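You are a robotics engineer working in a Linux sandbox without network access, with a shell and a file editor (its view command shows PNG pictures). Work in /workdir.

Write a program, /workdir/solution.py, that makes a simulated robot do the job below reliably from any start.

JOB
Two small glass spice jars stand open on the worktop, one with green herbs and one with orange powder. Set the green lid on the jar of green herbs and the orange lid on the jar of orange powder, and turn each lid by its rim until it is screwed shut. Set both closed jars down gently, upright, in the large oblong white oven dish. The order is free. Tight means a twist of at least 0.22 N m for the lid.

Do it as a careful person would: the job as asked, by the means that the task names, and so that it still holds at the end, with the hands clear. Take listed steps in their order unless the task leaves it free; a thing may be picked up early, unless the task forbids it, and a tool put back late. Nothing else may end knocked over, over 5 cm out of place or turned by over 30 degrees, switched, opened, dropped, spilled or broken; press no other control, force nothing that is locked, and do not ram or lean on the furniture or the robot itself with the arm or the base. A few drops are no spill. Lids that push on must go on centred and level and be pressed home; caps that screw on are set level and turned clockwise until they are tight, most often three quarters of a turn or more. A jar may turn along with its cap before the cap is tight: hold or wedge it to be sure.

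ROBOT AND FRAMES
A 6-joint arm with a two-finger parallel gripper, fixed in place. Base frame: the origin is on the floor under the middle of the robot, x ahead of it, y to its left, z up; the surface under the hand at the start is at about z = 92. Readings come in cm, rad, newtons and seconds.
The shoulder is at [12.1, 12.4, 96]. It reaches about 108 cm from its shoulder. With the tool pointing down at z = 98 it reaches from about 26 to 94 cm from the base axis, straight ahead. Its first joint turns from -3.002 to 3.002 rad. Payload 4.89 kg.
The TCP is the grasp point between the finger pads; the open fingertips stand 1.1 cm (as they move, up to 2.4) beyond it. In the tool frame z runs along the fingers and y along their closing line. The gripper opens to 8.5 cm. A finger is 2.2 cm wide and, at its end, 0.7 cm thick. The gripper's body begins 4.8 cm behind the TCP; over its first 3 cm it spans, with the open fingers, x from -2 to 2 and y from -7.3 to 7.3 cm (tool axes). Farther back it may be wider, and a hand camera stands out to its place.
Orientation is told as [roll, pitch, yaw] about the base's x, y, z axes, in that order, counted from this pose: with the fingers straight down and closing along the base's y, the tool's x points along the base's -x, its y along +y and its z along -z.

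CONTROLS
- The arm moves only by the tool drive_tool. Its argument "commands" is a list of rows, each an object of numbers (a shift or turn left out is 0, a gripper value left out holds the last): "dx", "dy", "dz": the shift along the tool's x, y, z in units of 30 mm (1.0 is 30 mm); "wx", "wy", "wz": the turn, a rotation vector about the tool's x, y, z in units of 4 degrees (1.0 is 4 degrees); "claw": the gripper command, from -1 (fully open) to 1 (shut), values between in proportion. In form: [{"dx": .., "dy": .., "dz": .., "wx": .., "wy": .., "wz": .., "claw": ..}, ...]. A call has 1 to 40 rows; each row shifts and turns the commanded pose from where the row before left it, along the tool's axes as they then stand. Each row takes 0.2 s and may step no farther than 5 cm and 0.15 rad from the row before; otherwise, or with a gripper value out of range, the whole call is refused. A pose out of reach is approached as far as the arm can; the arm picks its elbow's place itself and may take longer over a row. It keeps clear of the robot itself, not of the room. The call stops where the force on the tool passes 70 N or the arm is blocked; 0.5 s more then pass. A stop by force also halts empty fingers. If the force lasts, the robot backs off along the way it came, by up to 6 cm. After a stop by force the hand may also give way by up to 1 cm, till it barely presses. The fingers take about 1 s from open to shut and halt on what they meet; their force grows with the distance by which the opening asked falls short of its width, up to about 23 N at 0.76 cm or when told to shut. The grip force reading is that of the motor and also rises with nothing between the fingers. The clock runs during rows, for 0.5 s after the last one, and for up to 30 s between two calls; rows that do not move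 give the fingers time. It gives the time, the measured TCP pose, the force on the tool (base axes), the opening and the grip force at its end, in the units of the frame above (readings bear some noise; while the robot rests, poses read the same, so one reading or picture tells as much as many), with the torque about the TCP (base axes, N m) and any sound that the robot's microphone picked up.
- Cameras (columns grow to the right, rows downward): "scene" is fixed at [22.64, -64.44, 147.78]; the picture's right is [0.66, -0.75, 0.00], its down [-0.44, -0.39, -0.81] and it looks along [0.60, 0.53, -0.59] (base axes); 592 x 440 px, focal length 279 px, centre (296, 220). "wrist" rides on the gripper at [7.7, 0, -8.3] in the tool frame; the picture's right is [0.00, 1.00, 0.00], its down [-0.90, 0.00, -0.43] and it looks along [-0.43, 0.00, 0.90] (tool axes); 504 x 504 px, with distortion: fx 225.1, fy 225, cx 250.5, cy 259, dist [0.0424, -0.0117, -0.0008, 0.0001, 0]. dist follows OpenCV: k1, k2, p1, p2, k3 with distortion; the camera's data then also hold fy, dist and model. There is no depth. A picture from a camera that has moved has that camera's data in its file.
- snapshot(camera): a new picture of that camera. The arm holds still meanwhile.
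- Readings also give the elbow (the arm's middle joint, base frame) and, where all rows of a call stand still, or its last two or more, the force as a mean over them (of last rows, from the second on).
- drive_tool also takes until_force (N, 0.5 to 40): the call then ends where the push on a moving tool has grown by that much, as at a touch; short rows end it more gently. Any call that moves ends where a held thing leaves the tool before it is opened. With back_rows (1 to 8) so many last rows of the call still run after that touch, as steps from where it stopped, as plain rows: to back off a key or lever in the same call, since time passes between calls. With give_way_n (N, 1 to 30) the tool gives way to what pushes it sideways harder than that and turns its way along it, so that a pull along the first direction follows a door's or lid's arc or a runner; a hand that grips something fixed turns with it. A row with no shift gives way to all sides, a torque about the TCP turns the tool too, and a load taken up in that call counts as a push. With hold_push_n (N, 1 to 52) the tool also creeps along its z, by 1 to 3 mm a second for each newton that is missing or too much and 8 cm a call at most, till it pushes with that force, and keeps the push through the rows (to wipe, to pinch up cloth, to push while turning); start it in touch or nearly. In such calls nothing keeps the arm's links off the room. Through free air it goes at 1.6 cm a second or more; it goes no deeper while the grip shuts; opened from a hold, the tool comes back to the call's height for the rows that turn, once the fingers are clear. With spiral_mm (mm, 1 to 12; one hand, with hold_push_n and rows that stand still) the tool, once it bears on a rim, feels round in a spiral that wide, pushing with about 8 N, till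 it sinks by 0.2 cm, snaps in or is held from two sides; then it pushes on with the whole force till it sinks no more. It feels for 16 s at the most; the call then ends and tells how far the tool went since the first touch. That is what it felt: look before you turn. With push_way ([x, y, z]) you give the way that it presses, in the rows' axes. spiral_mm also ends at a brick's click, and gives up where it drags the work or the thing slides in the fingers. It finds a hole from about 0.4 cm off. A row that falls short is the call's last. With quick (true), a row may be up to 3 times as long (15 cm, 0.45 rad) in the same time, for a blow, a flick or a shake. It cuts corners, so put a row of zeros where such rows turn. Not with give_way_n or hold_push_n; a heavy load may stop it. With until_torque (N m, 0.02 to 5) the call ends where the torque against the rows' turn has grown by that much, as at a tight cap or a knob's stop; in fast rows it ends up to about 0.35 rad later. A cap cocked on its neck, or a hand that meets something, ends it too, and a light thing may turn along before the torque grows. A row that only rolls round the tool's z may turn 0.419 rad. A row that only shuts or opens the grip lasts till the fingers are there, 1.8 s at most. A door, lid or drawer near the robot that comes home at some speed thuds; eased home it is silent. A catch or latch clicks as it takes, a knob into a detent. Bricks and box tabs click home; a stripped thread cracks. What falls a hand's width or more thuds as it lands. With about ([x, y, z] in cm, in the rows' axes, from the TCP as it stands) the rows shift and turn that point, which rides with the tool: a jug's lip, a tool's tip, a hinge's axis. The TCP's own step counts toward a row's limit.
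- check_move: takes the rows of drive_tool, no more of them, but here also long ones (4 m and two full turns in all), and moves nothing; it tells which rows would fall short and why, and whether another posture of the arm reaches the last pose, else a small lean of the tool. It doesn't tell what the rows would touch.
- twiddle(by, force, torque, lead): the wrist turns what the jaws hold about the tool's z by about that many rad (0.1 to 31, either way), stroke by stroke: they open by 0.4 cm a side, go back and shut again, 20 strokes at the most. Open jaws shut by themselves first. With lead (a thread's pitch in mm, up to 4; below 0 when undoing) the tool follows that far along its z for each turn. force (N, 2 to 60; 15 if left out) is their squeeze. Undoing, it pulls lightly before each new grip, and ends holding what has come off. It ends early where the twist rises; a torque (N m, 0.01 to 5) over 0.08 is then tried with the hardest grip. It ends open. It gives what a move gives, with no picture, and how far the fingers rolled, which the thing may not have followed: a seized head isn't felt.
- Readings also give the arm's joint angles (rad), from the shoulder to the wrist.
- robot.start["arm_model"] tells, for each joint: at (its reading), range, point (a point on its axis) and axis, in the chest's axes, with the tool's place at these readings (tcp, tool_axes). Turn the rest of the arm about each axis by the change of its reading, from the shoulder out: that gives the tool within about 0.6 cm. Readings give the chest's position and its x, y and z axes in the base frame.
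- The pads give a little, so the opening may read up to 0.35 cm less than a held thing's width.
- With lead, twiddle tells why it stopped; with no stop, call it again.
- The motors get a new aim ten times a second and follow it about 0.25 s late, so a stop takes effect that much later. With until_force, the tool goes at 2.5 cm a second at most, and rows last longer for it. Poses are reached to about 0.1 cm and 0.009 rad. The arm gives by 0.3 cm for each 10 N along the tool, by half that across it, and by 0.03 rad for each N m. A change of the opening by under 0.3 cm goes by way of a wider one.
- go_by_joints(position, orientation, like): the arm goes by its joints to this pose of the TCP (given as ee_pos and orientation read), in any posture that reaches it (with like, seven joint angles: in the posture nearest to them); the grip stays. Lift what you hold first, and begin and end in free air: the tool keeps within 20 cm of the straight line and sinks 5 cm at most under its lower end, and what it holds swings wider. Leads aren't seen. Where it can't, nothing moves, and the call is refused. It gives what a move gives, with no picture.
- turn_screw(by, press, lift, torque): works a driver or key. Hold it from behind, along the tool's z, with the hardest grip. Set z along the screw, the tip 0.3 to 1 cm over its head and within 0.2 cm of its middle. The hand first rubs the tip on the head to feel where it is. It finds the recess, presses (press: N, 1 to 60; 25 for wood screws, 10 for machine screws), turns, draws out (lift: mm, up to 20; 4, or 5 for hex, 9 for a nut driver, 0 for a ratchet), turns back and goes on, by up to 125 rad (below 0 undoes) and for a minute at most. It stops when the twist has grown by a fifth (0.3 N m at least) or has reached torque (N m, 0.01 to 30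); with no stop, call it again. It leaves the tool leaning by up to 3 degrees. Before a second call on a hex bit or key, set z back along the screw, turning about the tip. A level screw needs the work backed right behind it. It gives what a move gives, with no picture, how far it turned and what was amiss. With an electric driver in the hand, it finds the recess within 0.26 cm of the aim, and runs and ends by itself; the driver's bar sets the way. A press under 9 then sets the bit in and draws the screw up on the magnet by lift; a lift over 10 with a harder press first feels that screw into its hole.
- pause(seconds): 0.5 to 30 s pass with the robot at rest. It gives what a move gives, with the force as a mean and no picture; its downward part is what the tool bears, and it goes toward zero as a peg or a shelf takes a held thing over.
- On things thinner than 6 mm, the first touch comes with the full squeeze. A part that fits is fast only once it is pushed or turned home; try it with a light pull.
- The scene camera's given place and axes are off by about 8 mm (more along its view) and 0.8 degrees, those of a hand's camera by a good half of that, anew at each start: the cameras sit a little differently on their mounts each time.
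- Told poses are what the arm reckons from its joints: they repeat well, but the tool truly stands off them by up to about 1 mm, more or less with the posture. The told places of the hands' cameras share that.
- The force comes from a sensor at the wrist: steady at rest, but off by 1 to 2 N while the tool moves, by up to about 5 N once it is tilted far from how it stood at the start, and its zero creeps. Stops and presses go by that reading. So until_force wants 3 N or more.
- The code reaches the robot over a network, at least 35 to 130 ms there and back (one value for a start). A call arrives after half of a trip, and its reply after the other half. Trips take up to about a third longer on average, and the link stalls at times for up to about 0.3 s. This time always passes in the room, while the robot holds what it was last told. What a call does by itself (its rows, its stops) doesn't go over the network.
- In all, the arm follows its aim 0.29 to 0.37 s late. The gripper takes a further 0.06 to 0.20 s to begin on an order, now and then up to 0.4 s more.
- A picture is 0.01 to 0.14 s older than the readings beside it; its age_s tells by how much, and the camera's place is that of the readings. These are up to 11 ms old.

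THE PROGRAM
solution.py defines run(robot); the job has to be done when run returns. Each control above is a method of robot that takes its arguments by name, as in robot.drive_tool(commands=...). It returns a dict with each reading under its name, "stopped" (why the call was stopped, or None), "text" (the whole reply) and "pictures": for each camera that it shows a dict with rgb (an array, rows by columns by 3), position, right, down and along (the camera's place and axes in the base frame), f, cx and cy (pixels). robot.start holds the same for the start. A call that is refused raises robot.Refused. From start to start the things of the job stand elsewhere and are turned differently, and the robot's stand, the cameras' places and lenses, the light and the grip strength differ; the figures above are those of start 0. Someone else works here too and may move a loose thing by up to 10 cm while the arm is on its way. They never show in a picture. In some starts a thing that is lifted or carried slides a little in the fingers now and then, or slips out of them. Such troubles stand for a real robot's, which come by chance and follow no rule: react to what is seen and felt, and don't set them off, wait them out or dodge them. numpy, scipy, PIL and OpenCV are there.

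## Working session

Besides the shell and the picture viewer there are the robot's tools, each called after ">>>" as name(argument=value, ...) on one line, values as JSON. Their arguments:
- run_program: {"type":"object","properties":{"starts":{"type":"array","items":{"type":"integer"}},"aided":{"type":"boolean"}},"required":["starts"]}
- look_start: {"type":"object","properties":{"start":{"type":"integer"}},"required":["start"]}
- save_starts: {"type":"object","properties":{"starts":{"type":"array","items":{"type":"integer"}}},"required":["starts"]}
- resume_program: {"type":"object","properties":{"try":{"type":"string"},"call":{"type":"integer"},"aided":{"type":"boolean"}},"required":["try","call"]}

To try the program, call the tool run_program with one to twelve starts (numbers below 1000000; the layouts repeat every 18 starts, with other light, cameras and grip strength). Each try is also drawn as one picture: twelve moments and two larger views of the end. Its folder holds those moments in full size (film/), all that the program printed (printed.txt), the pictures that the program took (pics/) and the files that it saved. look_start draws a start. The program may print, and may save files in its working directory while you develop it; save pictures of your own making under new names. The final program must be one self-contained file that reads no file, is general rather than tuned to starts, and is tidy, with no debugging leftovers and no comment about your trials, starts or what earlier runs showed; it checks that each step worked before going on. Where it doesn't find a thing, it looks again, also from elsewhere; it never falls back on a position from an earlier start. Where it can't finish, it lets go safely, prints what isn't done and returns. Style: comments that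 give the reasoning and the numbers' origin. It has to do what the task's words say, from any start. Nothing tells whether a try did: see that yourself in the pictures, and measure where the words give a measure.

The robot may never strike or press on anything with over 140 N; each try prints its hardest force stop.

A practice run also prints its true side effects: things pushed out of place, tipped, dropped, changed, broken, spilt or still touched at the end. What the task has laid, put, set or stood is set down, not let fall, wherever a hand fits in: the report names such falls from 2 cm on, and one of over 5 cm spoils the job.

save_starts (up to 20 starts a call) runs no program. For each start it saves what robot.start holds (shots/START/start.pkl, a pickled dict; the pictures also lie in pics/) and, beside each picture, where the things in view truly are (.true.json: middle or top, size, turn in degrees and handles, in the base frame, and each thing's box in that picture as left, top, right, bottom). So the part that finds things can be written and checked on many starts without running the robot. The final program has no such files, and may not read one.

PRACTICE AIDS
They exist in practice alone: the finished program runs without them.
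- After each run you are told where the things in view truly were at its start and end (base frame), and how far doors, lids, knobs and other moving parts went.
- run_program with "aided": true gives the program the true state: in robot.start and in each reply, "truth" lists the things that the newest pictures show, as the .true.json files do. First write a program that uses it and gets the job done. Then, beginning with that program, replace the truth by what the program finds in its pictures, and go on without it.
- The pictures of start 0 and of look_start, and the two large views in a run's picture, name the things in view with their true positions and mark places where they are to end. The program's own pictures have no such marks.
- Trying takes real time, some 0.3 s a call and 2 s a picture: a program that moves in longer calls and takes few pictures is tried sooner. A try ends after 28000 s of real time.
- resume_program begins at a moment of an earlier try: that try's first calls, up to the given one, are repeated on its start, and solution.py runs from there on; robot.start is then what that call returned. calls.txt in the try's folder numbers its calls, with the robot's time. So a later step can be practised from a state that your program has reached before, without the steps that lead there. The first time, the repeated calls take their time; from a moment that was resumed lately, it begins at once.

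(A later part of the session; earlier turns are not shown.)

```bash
        """After a setback: set down what is still held, open and get clear."""
        if self.arm.grasp:
            thing = self.arm.grasp.thing
            self.rise(self.arm.pose.position[2] + MARGIN)
            self.put(self.free_spots(thing.centre))
        self.arm.open(max(self.arm.opening, 2 * JAR_RADIUS + SPARE))
        self.rise(CLOSE_HEIGHT)

    def advance(self, jar):
        """Do what is left to do for this jar."""
        if not jar.closed:
            self.cap(jar)
        self.set_upright(jar)
        if not jar.tightened:
            self.brace(jar)
            jar.tightened = True
            self.let_go_of_lid(jar)
        if not self.stowed(jar):
            self.stow(jar)

    def attend(self, jar):
        """Work on a jar till it is in the dish; False if that can't be done."""
        for _ in range(8):
            try:
                self.free_hand()
                self.advance(jar)
                return True
            except Setback as setback:
                print(f'Trying again: {setback}.')
            except Stuck as reason:
                print(f'Giving up on the {jar.name}: {reason}.')
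                break
        return False

    def inspect(self, jars):
        """See afresh where the dish is and how the jars stand."""
        self.arm.open(FULL_OPENING)
        views = self.look_round(self.dish.centre)
        self.dish = find_dish(views) or self.dish
        for jar in jars:
            jar.fallen = not self.locate(views, jar)

    def do(self):
        self.survey()
        # The nearer jar goes first, which clears the way to the other.
        jars = sorted(self.jars, key=lambda jar: np.inf if jar.centre is None
                      else level_distance(jar.centre, SHOULDER))
        for _ in range(3):
            jars = [jar for jar in jars if self.stowed(jar) or self.attend(jar)]
            self.free_hand()
            self.inspect(jars)
            if all(self.stowed(jar) for jar in jars):
                break

    def retire(self):
        """Leave the hand empty, open and well above everything."""
        for _ in range(3):
            try:
                self.free_hand()
                self.rise(SEARCH_HEIGHT)
                return
            except (Setback, Stuck) as trouble:
                print(f'While clearing the hand: {trouble}.')

    def report(self):
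        for jar in self.jars:
            missing = [step for step, done in (
                ('its lid is not screwed on', jar.closed),
                (f'its lid was not felt to take {TIGHT} N m', jar.tight),
                ('it does not stand in the dish', self.dish and self.stowed(jar))) if not done]
            print(f"The {jar.name} is {'NOT DONE: ' + '; '.join(missing) if missing else 'done'}.")


def run(robot):
    job = Job(robot)
    try:
        job.do()
    except (Setback, Stuck) as trouble:
        print(f'Stopping: {trouble}.')
    job.retire()
    job.report()
'''
s=s.replace('''class Dropped(Setback):
    """The held thing has left the fingers."""


''','')
s=s.replace("    axis: np.ndarray = field(default_factory=UP.copy)\n","    axis: np.ndarray = field(default_factory=UP.copy)\n    fallen: bool = False    # it has slipped, and where and how it lies is still to be seen\n")
s=s.replace("        self.top_known = True   # after a fall it isn't known which side is up\n","        self.top_known = True   # after a fall it isn't known which side is up\n        self.threaded = False\n")
s=s.replace("'powder': (60, 92, 0.35),\n         'herbs':","'orange powder': (60, 92, 0.35),\n         'green herbs':")
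open('src.py','w').write(s)
EOF
sed -i "s/Jar('powder'/Jar('orange powder'/; s/Jar('herbs'/Jar('green herbs'/" dev/t2.py
cat > dev/wrap.py <<'EOF'


# ======== development wrapper (not part of the program) ========
import builtins as _b, pickle as _pk, functools as _ft, traceback as _tb
np.set_printoptions(precision=2, suppress=True, linewidth=200)
_S = dict(depth=0, n=0, truth=[], calls=0)
def _log(*a):
    with open('log.txt', 'a') as f: _b.print(' ' * _S['depth'], *a, file=f)
def print(*a):
    _log('PRINT', *a); _b.print(*a)
def _fmt(x):
    if isinstance(x, Thing): return f"<{x.name} {x.centre} ax{x.axis}>"
    if isinstance(x, Pose): return f"P({x.position} y{x.yaw:.2f} l{x.lean:.2f})"
    if isinstance(x, Dish): return f"Dish({x.centre[:2]} {np.degrees(x.angle):.1f})"
    if isinstance(x, View): return f"V{getattr(x,'no','')}"
    if isinstance(x, (list, tuple)): return '[' + ','.join(_fmt(y) for y in x[:3]) + ']'
    if isinstance(x, np.ndarray) and x.size > 6: return f'arr{x.shape}'
    if isinstance(x, float): return f'{x:.2f}'
    return str(x)
def _trace(f, method, pre=True):
    @_ft.wraps(f)
    def g(*a, **k):
        args = ' '.join(_fmt(x) for x in a[method:])
        if pre: _log('>', f.__name__, args)
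        _S['depth'] += 1
        try: r = f(*a, **k)
        finally: _S['depth'] -= 1
        if not pre: _log('=', f.__name__, args, '->', _fmt(r))
        elif r is not None: _log('<', f.__name__, _fmt(r))
        return r
    return g
for _n in 'survey search find pick put fetch feel_for_top set_upright seat run_down twist brace cap stow inspect locate'.split():
    setattr(Job, _n, _trace(getattr(Job, _n), 1))
for _n in 'plan_grasp plan_put pinpoint workable'.split():
    setattr(Job, _n, _trace(getattr(Job, _n), 1, False))
fit_lid = _trace(fit_lid, 0, False); find_dish = _trace(find_dish, 0, False)
_snap = Job.snapshot
def _snapshot(self):
    v = _snap(self); v.no = _S['n']
    _pk.dump(dict(mount=self.mount, room=self.room, dish=self.dish and (self.dish.centre, self.dish.angle)), open('state.pkl', 'wb'))
    if self.dish: _log('  rim', _fmt(rim_contrast([v], self.dish)))
    return v
Job.snapshot = _snapshot
class _Robot:
    def __init__(s, r): s.r = r; s.start = r.start; s.Refused = r.Refused; s.last = r.start
    def snapshot(s, **k):
        r = s.r.snapshot(**k); _S['n'] += 1; _S['calls'] += 1
        _pk.dump(dict(r, pose=(s.last['ee_pos'], s.last['orientation'])), open(f"snap_{_S['n']}.pkl", 'wb')); _log(f"#{_S['calls']} snap", _S['n']); return r
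    def drive_tool(s, commands, **k):
        commands, k = _hook(s, commands, k)
        l = s.last = s.r.drive_tool(commands=commands, **k); _S['calls'] += 1
        if 'hook_after' in globals(): l = s.last = hook_after(s, l)
        ex = [x[:90] for x in l['text'].split('\n') if x.startswith(('heard', 'out of', 'stopped'))]
        tr = [(t['name'][0], *t['centre'], t.get('yaw'), t.get('tilt')) for t in l.get('truth', []) if t['name'] in ('lid', 'spice jar') and np.hypot(*(np.array(t['centre'][:2]) - l['ee_pos'][:2])) < 3]
        _log(f"#{_S['calls']}", len(commands), *(f'{a[:7]}={b:.2f}' for a, b in k.items()), 't', l['time'], *l['ee_pos'], 'o', *l['orientation'], 'F', *l['ft_force'], 'M', *l['moment'], 'op', l['opening'], l['finger_force'], 'j6', l['joint angles'][-1], (l['stopped'] or '')[:60], *ex, *tr)
        return l
def _hook(s, commands, k): return commands, k
_run = run
def run(robot):
    try: _run(_Robot(robot))
    except Exception:
        _log(_tb.format_exc()); raise
EOF
cat > dev/mk.sh <<'EOF'
#!/bin/sh
cd /workdir; cat src.py dev/wrap.py "$@" > solution.py; python3 -c "import solution"
EOF
chmod +x dev/mk.sh; dev/mk.sh; wc -l src.py
```

```text
1274 src.py
```

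>>> run_program(starts=[36], aided=true)

```text
start 36: the program crashed; ended at 4 s after 3 calls; force stops 0; side effects: none; picture: runs/013_start36/film.png
truly, at the start (base frame, cm): spice jar middle [81.4, -14.1, 97.0], turned -74.0 degrees; spice jar middle [75.0, -2.4, 97.0], turned -159.0 degrees; oven dish middle [64.3, -43.6, 95.0], turned 147.0 degrees
truly, at the end (base frame, cm): spice jar middle [81.4, -14.1, 97.0], turned -74.0 degrees; spice jar middle [75.0, -2.4, 97.0], turned -159.0 degrees; oven dish middle [64.3, -43.6, 95.0], turned 147.0 degrees; lid middle [75.7, 6.4, 92.9], turned -45.0 degrees; lid middle [91.9, -9.9, 92.9], turned -45.0 degrees
Traceback (most recent call last):
  File "solution.py", line 1334, in run
    try: _run(_Robot(robot))
         ~~~~^^^^^^^^^^^^^^^
  File "solution.py", line 1270, in run
    job.do()
    ~~~~~~^^
  File "solution.py", line 1237, in do
    self.survey()
    ~~~~~~~~~~~^^
  File "solution.py", line 1300, in g
    try: r = f(*a, **k)
             ~^^^^^^^^^
  File "solution.py", line 783, in survey
    views = self.visit(SURVEY)
  File "solution.py", line 777, in visit
    views.append(self.snapshot())
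                 ~~~~~~~~~~~~~^^
  File "solution.py", line 1313, in _snapshot
    v = _snap(self); v.no = _S['n']
  File "solution.py", line 734, in snapshot
    view.balance(bare)
    ~~~~~~~~~~~~^^^^^^
  File "solution.py", line 279, in balance
    seen = table_points[self.sample(self.clear, table_points) > 0.99]
                        ~~~~~~~~~~~^^^^^^^^^^^^^^^^^^^^^^^^^^
  File "solution.py", line 311, in sample
    return self.sample(image, points[None])[0]
           ~~~~~~~~~~~^^^^^^^^^^^^^^^^^^^^^
  File "solution.py", line 312, in sample
    return cv2.remap(image, pixels, None, cv2.INTER_LINEAR)
           ~~~~~~~~~^^^^^^^^^^^^^^^^^^^^^^^^^^^^^^^^^^^^^^^
cv2.error: OpenCV(4.12.0) /io/opencv/modules/imgproc/src/imgwarp.cpp:1703: error: (-215:Assertion failed) !_map1.empty() in function 'remap'
```

```bash
cd /workdir; cut -c1-230 runs/013_start36/log.txt | head -150
```

```text
 > survey 
  #1 11 t 2.9 69.29 9.6 126.09 o -0.002 0.001 -1.248 F -0.2 -0.1 -0.9 M 0.0 -0.04 0.01 op 8.53 0.1 j6 1.189 
  #2 1 t 3.8 69.23 9.52 123.98 o -0.002 0.001 -1.248 F 0.7 -0.2 -0.2 M 0.03 0.1 0.0 op 8.53 0.1 j6 1.185 
  #3 snap 1
 Traceback (most recent call last):
  File "solution.py", line 1334, in run
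    try: _run(_Robot(robot))
         ~~~~^^^^^^^^^^^^^^^
  File "solution.py", line 1270, in run
    job.do()
    ~~~~~~^^
  File "solution.py", line 1237, in do
    self.survey()
    ~~~~~~~~~~~^^
  File "solution.py", line 1300, in g
    try: r = f(*a, **k)
             ~^^^^^^^^^
  File "solution.py", line 783, in survey
    views = self.visit(SURVEY)
  File "solution.py", line 777, in visit
    views.append(self.snapshot())
                 ~~~~~~~~~~~~~^^
  File "solution.py", line 1313, in _snapshot
    v = _snap(self); v.no = _S['n']
  File "solution.py", line 734, in snapshot
    view.balance(bare)
    ~~~~~~~~~~~~^^^^^^
  File "solution.py", line 279, in balance
    seen = table_points[self.sample(self.clear, table_points) > 0.99]
                        ~~~~~~~~~~~^^^^^^^^^^^^^^^^^^^^^^^^^^
  File "solution.py", line 311, in sample
    return self.sample(image, points[None])[0]
           ~~~~~~~~~~~^^^^^^^^^^^^^^^^^^^^^
  File "solution.py", line 312, in sample
    return cv2.remap(image, pixels, None, cv2.INTER_LINEAR)
           ~~~~~~~~~^^^^^^^^^^^^^^^^^^^^^^^^^^^^^^^^^^^^^^^
cv2.error: OpenCV(4.12.0) /io/opencv/modules/imgproc/src/imgwarp.cpp:1703: error: (-215:Assertion failed) !_map1.empty() in function 'remap'
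```

```bash
cd /workdir && ls && ls dev runs | head -80 && cat dev/mk.sh dev/wrap.py && sed -n 1,420p src.py
```

```text
dev
pics
runs
shots
solution.py
src.py
start0
dev:
base.py
data.py
lg.py
m_scene_0.png
m_scene_1.png
m_scene_2.png
m_wrist_0.png
m_wrist_1.png
m_wrist_2.png
mk.sh
mont.py
mount0.pkl
mount14.pkl
mount4.pkl
mount5.pkl
mount7.pkl
mount9.pkl
o.png
pk2m.py
t1.py
t2.py
v0.py
v1.py
v2.py
v3.py
v4.py
v5.py
v6.py
v7.py
v8.py
wrap.py

runs:
002_start1
003_start1
004_start1
005_start0
005_start2
005_start3
005_start4
005_start5
005_start6
005_start7
005_start8
006_start0
006_start14
006_start4
006_start5
006_start7
006_start9
007_start0
008_start0
009_start0
010_start0
011_start18
011_start19
011_start20
011_start21
011_start22
011_start23
011_start24
011_start25
011_start26
012_start27
012_start28
012_start29
012_start30
012_start31
012_start32
012_start33
012_start34
012_start35
013_start36
#!/bin/sh
cd /workdir; cat src.py dev/wrap.py "$@" > solution.py; python3 -c "import solution"


# ======== development wrapper (not part of the program) ========
import builtins as _b, pickle as _pk, functools as _ft, traceback as _tb
np.set_printoptions(precision=2, suppress=True, linewidth=200)
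_S = dict(depth=0, n=0, truth=[], calls=0)
def _log(*a):
    with open('log.txt', 'a') as f: _b.print(' ' * _S['depth'], *a, file=f)
def print(*a):
    _log('PRINT', *a); _b.print(*a)
def _fmt(x):
    if isinstance(x, Thing): return f"<{x.name} {x.centre} ax{x.axis}>"
    if isinstance(x, Pose): return f"P({x.position} y{x.yaw:.2f} l{x.lean:.2f})"
    if isinstance(x, Dish): return f"Dish({x.centre[:2]} {np.degrees(x.angle):.1f})"
    if isinstance(x, View): return f"V{getattr(x,'no','')}"
    if isinstance(x, (list, tuple)): return '[' + ','.join(_fmt(y) for y in x[:3]) + ']'
    if isinstance(x, np.ndarray) and x.size > 6: return f'arr{x.shape}'
    if isinstance(x, float): return f'{x:.2f}'
    return str(x)
def _trace(f, method, pre=True):
    @_ft.wraps(f)
    def g(*a, **k):
        args = ' '.join(_fmt(x) for x in a[method:])
        if pre: _log('>', f.__name__, args)
        _S['depth'] += 1
        try: r = f(*a, **k)
        finally: _S['depth'] -= 1
        if not pre: _log('=', f.__name__, args, '->', _fmt(r))
        elif r is not None: _log('<', f.__name__, _fmt(r))
        return r
    return g
for _n in 'survey search find pick put fetch feel_for_top set_upright seat run_down twist brace cap stow inspect locate'.split():
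    setattr(Job, _n, _trace(getattr(Job, _n), 1))
for _n in 'plan_grasp plan_put pinpoint workable'.split():
    setattr(Job, _n, _trace(getattr(Job, _n), 1, False))
fit_lid = _trace(fit_lid, 0, False); find_dish = _trace(find_dish, 0, False)
_snap = Job.snapshot
def _snapshot(self):
    v = _snap(self); v.no = _S['n']
    _pk.dump(dict(mount=self.mount, room=self.room, dish=self.dish and (self.dish.centre, self.dish.angle)), open('state.pkl', 'wb'))
    if self.dish: _log('  rim', _fmt(rim_contrast([v], self.dish)))
    return v
Job.snapshot = _snapshot
class _Robot:
    def __init__(s, r): s.r = r; s.start = r.start; s.Refused = r.Refused; s.last = r.start
    def snapshot(s, **k):
        r = s.r.snapshot(**k); _S['n'] += 1; _S['calls'] += 1
        _pk.dump(dict(r, pose=(s.last['ee_pos'], s.last['orientation'])), open(f"snap_{_S['n']}.pkl", 'wb')); _log(f"#{_S['calls']} snap", _S['n']); return r
    def drive_tool(s, commands, **k):
        commands, k = _hook(s, commands, k)
        l = s.last = s.r.drive_tool(commands=commands, **k); _S['calls'] += 1
        if 'hook_after' in globals(): l = s.last = hook_after(s, l)
        ex = [x[:90] for x in l['text'].split('\n') if x.startswith(('heard', 'out of', 'stopped'))]
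        tr = [(t['name'][0], *t['centre'], t.get('yaw'), t.get('tilt')) for t in l.get('truth', []) if t['name'] in ('lid', 'spice jar') and np.hypot(*(np.array(t['centre'][:2]) - l['ee_pos'][:2])) < 3]
        _log(f"#{_S['calls']}", len(commands), *(f'{a[:7]}={b:.2f}' for a, b in k.items()), 't', l['time'], *l['ee_pos'], 'o', *l['orientation'], 'F', *l['ft_force'], 'M', *l['moment'], 'op', l['opening'], l['finger_force'], 'j6', l['joint angles'][-1], (l['stopped'] or '')[:60], *ex, *tr)
        return l
def _hook(s, commands, k): return commands, k
_run = run
def run(robot):
    try: _run(_Robot(robot))
    except Exception:
        _log(_tb.format_exc()); raise
"""Screw the lids on two spice jars and stand both jars in the oven dish.

The hand camera surveys the worktop, and the wood grain in its pictures corrects its mount.
Each thing is looked at again from close by before it is touched. A lid is seated by touch, run
down and tightened while the hand presses the jar on the worktop; where that holds too little,
the jar is braced on the dish as well. What slips from the fingers is found and set upright.

Units are cm, rad, N and N m, in the base frame unless a comment says otherwise.
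"""
import itertools
from dataclasses import dataclass, field, replace

import cv2
import numpy as np
from scipy import ndimage
from scipy.optimize import least_squares, minimize
from scipy.spatial import cKDTree
from scipy.spatial.transform import Rotation

UP = np.array([0.0, 0.0, 1.0])

# ---- The things, as measured ---------------------------------------------------------------
TABLE = 92.0
LID_RADIUS, LID_HEIGHT = 1.95, 1.8
JAR_RADIUS, JAR_HEIGHT = 2.15, 10.0
FILL_LEVEL = 6.5        # above the foot: here the contents show all round, over the label
BORE_RADIUS = 1.4       # the disc of contents that is seen through the neck
SEATED = 9.8            # above the foot: the middle of a lid that rests on the thread's start
CLOSED = 9.5            # the same after three quarters of a turn at 4 mm pitch
DISH_HALF = np.array([15.25, 11.0])     # outside of the rim, without the handles
DISH_HANDLE = 17.5
DISH_RIM, DISH_FLOOR = TABLE + 6.0, TABLE + 0.6
CLUTTER_TOP = TABLE + 13.0              # what isn't recognised is taken to be as tall as a jug
CLUTTER_OVERHANG = 5.0                  # and to have a handle that stands out over its foot

# Colours as directions in the plane of log(R/G) and log(G/B), counted from the worktop's own
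# colour so that the light's cast drops out: from and to in degrees, and the least strength.
TINTS = {'orange lid': (25, 60, 0.33), 'orange powder': (60, 92, 0.35),
         'green herbs': (95, 132, 0.2), 'green lid': (132, 185, 0.26)}

# ---- The robot, from its description and arm_model -----------------------------------------
SHOULDER = np.array([6.0, 0.0, 96.0])   # on the first joint's axis
SIDE_OFFSET, WRIST_LINK, TOOL_LENGTH = 13.3, 10.0, 24.2
SPAN = 81.0             # upper arm and forearm make 81.7; the elbow is to stay a little bent
WORK_SPAN = 79.5        # more bend where the hand has to press and turn
ROLL_LIMIT = 2.95       # the last joint ends at 3.05
WOUND_BACK = -2.6       # from here one clockwise stroke gives over three quarters of a turn
CAMERA_ARM = 7.7        # the hand camera stands this far out along the tool's x
FULL_OPENING = 8.5
TIP, PAD_HALF = 2.26, 1.1   # fingertips beyond the TCP at a jar's width; half a pad's width
PINCH = 1.3             # things are held this far beyond the TCP, near the pads' ends
TOUCH = 4.0             # twice what the force reading is off by while the tool moves

TIGHT = 0.22
TIGHT_AIM = 0.26        # the torque reading's noise, about 0.015, on top with room to spare


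class Setback(Exception):
    """A step didn't work; the scene is looked at anew and the step is tried again."""


class Stuck(Exception):
    """There is no point in trying this jar again."""


# ============================================================================================
# Geometry
# ============================================================================================

def unit(vector):
    return vector / np.linalg.norm(vector)


def heading(angle):
    """Level unit vectors at these angles about the vertical."""
    return np.stack([np.cos(angle), np.sin(angle), np.zeros_like(angle)], -1)


def at_height(point, z):
    return np.array([point[0], point[1], z])


def level_distance(a, b):
    return np.linalg.norm((a - b)[..., :2], axis=-1)


def bearing(point):
    return np.arctan2(point[1] - SHOULDER[1], point[0] - SHOULDER[0])


def wrap(angle):
    return (angle + np.pi) % (2 * np.pi) - np.pi


def grid(middle, reach, cell):
    """A level square of points round middle, indexed by x and y."""
    steps = np.arange(-reach, reach + cell / 2, cell)
    x, y = np.meshgrid(steps, steps, indexing='ij')
    return middle + np.stack([x, y, np.zeros_like(x)], -1)


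def cylinder(centre, axis, radius, height, rings=2, count=48):
    """Points on rings of a cylinder, from end to end."""
    across = unit(np.cross(axis, np.eye(3)[np.argmin(np.abs(axis))]))
    turn = np.linspace(0, 2 * np.pi, count, endpoint=False)[:, None]
    ring = radius * (np.cos(turn) * across + np.sin(turn) * np.cross(axis, across))
    return np.concatenate([centre + ring + s * axis
                           for s in np.linspace(-height / 2, height / 2, rings)])


@dataclass(frozen=True, eq=False)
class Pose:
    """A pose of the TCP with a level closing line. The yaw isn't wrapped, so that it also tells
    how far the wrist is wound. A lean below 0 points the fingers along the yaw's heading."""
    position: np.ndarray
    yaw: float
    lean: float = 0.0

    @property
    def axes(self):
        return tool_axes([0.0, self.lean, self.yaw])

    def at(self, z):
        return replace(self, position=at_height(self.position, z))

    def shifted(self, shift):
        return replace(self, position=self.position + shift)

    def line_to(self, goal, step, turn):
        """Poses up to goal, at most step and turn apart."""
        shift, spin, tip = goal.position - self.position, goal.yaw - self.yaw, goal.lean - self.lean
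        count = int(np.ceil(max(np.linalg.norm(shift) / step, np.hypot(spin, tip) / turn, 1)))
        return [Pose(self.position + s * shift, self.yaw + s * spin, self.lean + s * tip)
                for s in np.arange(1, count + 1) / count]

    def posture(self):
        """The span from shoulder to wrist, the last joint's angle and the two wrist housings."""
        axes = self.axes
        wrist = self.position - TOOL_LENGTH * axes[:, 2]
        radius = max(level_distance(wrist, SHOULDER), SIDE_OFFSET)
        swing = bearing(wrist) - np.arcsin(SIDE_OFFSET / radius)
        side = heading(swing + np.pi / 2)
        link = unit(np.cross(axes[:, 2], side))
        knuckle = wrist - WRIST_LINK * link
        forearm_end = knuckle - SIDE_OFFSET * side
        roll = np.arctan2(link @ axes[:, 1], -link @ axes[:, 0])
        roll += 2 * np.pi * round((swing - self.yaw - roll) / (2 * np.pi))
        return np.linalg.norm(forearm_end - SHOULDER), roll, [knuckle, forearm_end]

    def reachable(self, span=SPAN):
        needed, roll, _ = self.posture()
        return needed <= span and abs(roll) <= ROLL_LIMIT

    def pulled_in(self):
        """This pose, drawn toward the robot as far as the arm's length asks."""
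        pose = self
        while pose.posture()[0] > SPAN and level_distance(pose.position, SHOULDER) > 30:
            pose = pose.shifted(-0.25 * heading(bearing(pose.position)))
        return pose


def tool_axes(orientation):
    return Rotation.from_euler('xyz', orientation).as_matrix() * [-1, 1, -1]


def yaw_for_roll(point, roll):
    """The yaw at which an upright tool over point has its last joint at roll."""
    return bearing(point) - np.arcsin(SIDE_OFFSET / level_distance(point, SHOULDER)) - roll


def all_yaws(point):
    return yaw_for_roll(point, np.linspace(-2.8, 2.8, 29))


@dataclass(eq=False)
class Thing:
    """A lid or a jar. Its axis points to its top; its tint shows best at mark along that axis."""
    name: str
    tint: str
    radius: float
    height: float
    mark: float
    centre: np.ndarray = None
    axis: np.ndarray = field(default_factory=UP.copy)
    fallen: bool = False    # it has slipped, and where and how it lies is still to be seen

    @property
    def spot(self):
        return self.centre + self.mark * self.axis

    @property
    def tilt(self):
        return np.arccos(np.clip(self.axis[2], -1, 1))

    @property
    def half_extent(self):
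        """How far it reaches above and below its centre."""
        return self.height / 2 * abs(self.axis[2]) + self.radius * np.sin(self.tilt)

    def points(self):
        return cylinder(self.centre, self.axis, self.radius, self.height,
                        int(self.height) + 2, 16)


class Lid(Thing):
    def __init__(self, colour):
        super().__init__(f'{colour} lid', f'{colour} lid', LID_RADIUS, LID_HEIGHT, 0.0)
        self.top_known = True   # after a fall it isn't known which side is up
        self.threaded = False


class Jar(Thing):
    def __init__(self, contents, lid):
        super().__init__(f'jar of {contents}', contents, JAR_RADIUS, JAR_HEIGHT,
                         FILL_LEVEL - JAR_HEIGHT / 2)
        self.contents, self.lid = contents, lid
        self.closed = self.tightened = self.tight = False

    def close(self):
        """From now on jar and lid are one thing, which is known by the lid's colour."""
        self.closed, self.tint = True, self.lid.tint
        self.centre = self.centre + (CLOSED + LID_HEIGHT / 2 - self.height) / 2 * UP
        self.height = CLOSED + LID_HEIGHT / 2
        self.mark = CLOSED - self.height / 2


@dataclass(eq=False)
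class Dish:
    """The oven dish; u runs along it and v across it."""
    centre: np.ndarray
    angle: float

    def world(self, uv, z):
        uv = np.asarray(uv, float)
        return (at_height(self.centre, z) + uv[..., :1] * heading(self.angle)
                + uv[..., 1:] * heading(self.angle + np.pi / 2))

    def local(self, points):
        return (points - self.centre) @ heading(self.angle + np.array([0, np.pi / 2])).T

    def covers(self, points, margin=0.0):
        return np.all(np.abs(self.local(points)) < DISH_HALF + margin, -1)

    def points(self):
        """Its walls, which flare by 1.5 cm from the floor to the rim, and its handles."""
        uv = grid(np.zeros(3), DISH_HANDLE, 0.5)[..., :2].reshape(-1, 2)
        inside = np.min(DISH_HALF - np.abs(uv), 1)
        wall = uv[(inside >= -0.25) & (inside < 1.1)]
        handles = uv[(np.abs(uv[:, 0]) > DISH_HALF[0]) & (np.abs(uv[:, 1]) < 7)]
        return np.concatenate([self.world(wall, z) for z in np.arange(DISH_RIM, TABLE, -1.5)]
                              + [self.world(handles, DISH_RIM)])


# ============================================================================================
# Seeing
# ============================================================================================

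class View:
    """A picture of the hand camera. mount is shared by all views: the shift and the rotation
    vector, in the camera's axes, by which the camera truly stands off its told place."""

    def __init__(self, picture, mount):
        self.mount = mount
        self.told_place = np.array(picture['position'], float)
        self.told_axes = np.array([picture[key] for key in ('right', 'down', 'along')], float).T
        self.focal = np.array([picture['f'], picture['fy']])
        self.middle = np.array([picture['cx'], picture['cy']]) - 0.5    # to pixel centres
        self.distortion = picture['dist']
        # Logarithms make shade and exposure an offset; the 10 tames the grain of dark pixels.
        rgb = cv2.GaussianBlur(np.asarray(picture['rgb'], np.float32), (0, 0), 0.7)
        self.log = np.log(rgb + 10)
        self.bright = self.log.mean(2)
        self.chroma = -np.diff(self.log, axis=2)
        self.clear = np.ones_like(self.bright)
        self.balance(grid(at_height(self.told_place, TABLE), 20, 1))

    def balance(self, table_points):
        """Count brightness and colour from the worktop's, and mask the hand, which is black."""
        seen = table_points[self.sample(self.clear, table_points) > 0.99]
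        if len(seen) > 50:
            self.bright -= np.median(self.sample(self.bright, seen))
            self.chroma -= np.median(self.sample(self.chroma, seen), 0)
        black = (self.bright < -0.75) & (np.linalg.norm(self.chroma, axis=2) < 0.33)
        labels, _ = ndimage.label(ndimage.binary_opening(black, np.ones((3, 3))))
        hand = black & np.isin(labels, labels[-2][labels[-2] > 0])     # it enters from below
        self.clear = 1 - cv2.dilate(np.float32(hand), np.ones((7, 7)))

    def hide(self, points):
        cv2.fillConvexPoly(self.clear, cv2.convexHull(np.int32(self.project(points))), 0)

    def camera(self, mount=None):
        mount = self.mount if mount is None else mount
        return (self.told_place + self.told_axes @ mount[:3],
                self.told_axes @ Rotation.from_rotvec(mount[3:]).as_matrix())

    def project(self, points):
        place, axes = self.camera()
        local = (points - place) @ axes
        x, y = (local[..., i] / np.maximum(local[..., 2], 0.01) for i in (0, 1))
        k1, k2, p1, p2, _ = self.distortion
        r2 = np.minimum(x * x + y * y, 3.0)     # the polynomial holds within the picture only
        scale = 1 + k1 * r2 + k2 * r2 * r2
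        bent = np.stack([x * scale + 2 * p1 * x * y + p2 * (r2 + 2 * x * x),
                         y * scale + 2 * p2 * x * y + p1 * (r2 + 2 * y * y)], -1)
        return np.clip(bent * self.focal + self.middle, -2000, 2000)

    def sample(self, image, points):
        """The image's values where these points appear, 0 outside of it."""
        pixels = np.float32(self.project(points))
        if pixels.ndim == 2:
            return self.sample(image, points[None])[0]
        return cv2.remap(image, pixels, None, cv2.INTER_LINEAR)

    def mask(self, tint):
        low, high, strength = TINTS[tint]
        angle = np.degrees(np.arctan2(self.chroma[..., 1], self.chroma[..., 0])) % 360
        mask = ((angle >= low) & (angle < high) & (self.bright > -1.3)
                & (np.linalg.norm(self.chroma, axis=2) > strength))
        return np.float32(ndimage.binary_fill_holes(mask))     # glare may bleach a lid's top

    def grain(self, plane):
        """The fine texture on a grid of the worktop, 0 where the hand is in the way."""
        flat = self.sample(self.bright, plane)
        seen = cv2.erode(self.sample(self.clear, plane), np.ones((11, 11))) > 0.99
        return seen * (cv2.GaussianBlur(flat, (0, 0), 0.7) - cv2.GaussianBlur(flat, (0, 0), 3))


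# All that the hand can look at, in cells of about one pixel's size from survey height.
MAP_MIDDLE, MAP_REACH, MAP_CELL = np.array([50.0, -15.0, TABLE]), 75, 0.25
MAP = grid(MAP_MIDDLE, MAP_REACH, MAP_CELL)
CELLS = MAP[::4, ::4]


def calibrate(views, mount):
    """Correct mount in place, till the worktop's grain falls on the same spots in all views."""
    probes = np.float32(np.mgrid[10:len(MAP) - 10:10, 10:len(MAP) - 10:10].reshape(2, -1).T)

    def rays(view, cells):
        place, axes = view.camera()
        return view, (MAP[0, 0] + MAP_CELL * np.c_[cells[:, ::-1], np.zeros(len(cells))]
                      - place) @ axes

    def landing(view, directions, guess):
        place, axes = view.camera(guess)
        directions = directions @ axes.T
        return place[:2] + directions[:, :2] * (TABLE - place[2]) / directions[:, 2:]

    # The told mount may be off by 2 cm between two views; a second round works within 0.5 cm.
    for levels, slack in ((1, 8), (0, 2)):
        grains = [np.uint8(np.clip(128 + 800 * view.grain(MAP), 0, 255)) for view in views]
        matches = []
        for i, j in itertools.combinations(range(len(views)), 2):
            flow = dict(winSize=(19, 19), maxLevel=levels, minEigThreshold=1e-3)
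            there, found, _ = cv2.calcOpticalFlowPyrLK(grains[i], grains[j], probes, None, **flow)
            back, returned, _ = cv2.calcOpticalFlowPyrLK(grains[j], grains[i], there, None, **flow)
            good = ((found & returned)[:, 0] > 0) & (np.linalg.norm(back - probes, axis=1) < 0.3)
            good &= np.linalg.norm(there - probes, axis=1) < slack
            matches.append((rays(views[i], probes[good]), rays(views[j], there[good])))
        mount[:] = least_squares(
            lambda guess: np.concatenate([(landing(*a, guess) - landing(*b, guess)).ravel()
                                          for a, b in matches] + [0.1 * guess]),
            mount, loss='cauchy', f_scale=0.06, x_scale=[1, 1, 1, 0.02, 0.02, 0.02]).x


def bare_worktop(views):
    """Two masks on MAP, in 1 cm cells: where the views agree on a grain of the colour of wood,
    and where at least two of them have a free sight."""
    grains = [np.clip(view.grain(MAP), -0.04, 0.04) for view in views]
    power = [cv2.blur(grain * grain, (11, 11)) for grain in grains]
    agreement, pairs = np.zeros((2, *MAP.shape[:2]))
    for i, j in itertools.combinations(range(len(views)), 2):
        both = (grains[i] != 0) & (grains[j] != 0)
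        agreement += both * (cv2.blur(grains[i] * grains[j], (11, 11))
                             / np.sqrt(np.abs(power[i] * power[j]) + 1e-12))
        pairs += both
    matched = cv2.blur(agreement, (7, 7)) > 0.3 * cv2.blur(pairs, (7, 7)) + 1e-6
    # White and grey things have a fifth less red to their blue than the wood has.
    warmth = sum(view.sample(view.chroma.sum(2) * view.clear, MAP) for view in views)
    seen = sum(view.sample(view.clear, MAP) for view in views)
    wooden = cv2.blur(warmth / np.maximum(seen, 1), (9, 9)) > -0.14
    bare = ndimage.binary_opening(matched & wooden, np.ones((7, 7)))
    return bare[::4, ::4], pairs[::4, ::4] > 0


def vote(views, tint, around, reach, levels):
    """Where a patch of this tint and of a lid's size lies within reach of around, at one of the
    levels, by the agreement of the views; None if there is none."""
    masks = [view.mask(tint) * view.clear for view in views]
    planes = np.array([grid(at_height(around, z), reach, 0.4) for z in levels])
    scores = []
    for plane in planes:
        hits = sum(view.sample(mask, plane) for view, mask in zip(views, masks))
        seen = sum(view.sample(view.clear, plane) for view in views)
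        share = hits / np.maximum(seen, (len(views) + 1) // 2)
        # A 2.8 cm square less a 9 cm one: a bowl of the same colour scores nothing.
        scores.append(cv2.blur(share, (7, 7)) - cv2.blur(share, (23, 23)))
    scores = np.array(scores) * (level_distance(planes, SHOULDER) < 102)    # the arm's reach
    if scores.max() < 0.25:
        return None
    labels, _ = ndimage.label(scores > 0.8 * scores.max())
    return planes[labels == labels.flat[scores.argmax()]].mean(0)


def fit_lid(views, tint, centre, axis, slack, tilt_slack=1e-3):
    """Fit a lid's outline to the patch of its tint in each view. slack tells how far the centre
    may be expected to stray along x, y and z. Gives the centre, the axis and the misfit in px."""
    directions = heading(np.linspace(0, 2 * np.pi, 24, endpoint=False))[:, :2].T
    outlines = []
    for view in views:
        labels, _ = ndimage.label(ndimage.binary_opening(view.mask(tint), np.ones((2, 2))))
        expected = np.zeros(labels.shape, np.uint8)
        cv2.fillConvexPoly(expected, cv2.convexHull(np.int32(view.project(
            cylinder(centre, axis, LID_RADIUS, LID_HEIGHT)))), 1)
        overlap = np.bincount(labels[expected > 0], minlength=2)[1:]
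        if overlap.max() > 0.1 * expected.sum():
            pixels = np.argwhere(labels == overlap.argmax() + 1)[:, ::-1]
            outlines.append((view, (pixels @ directions).max(0) + 0.3))
    if not outlines:
        return centre, axis, np.inf
```

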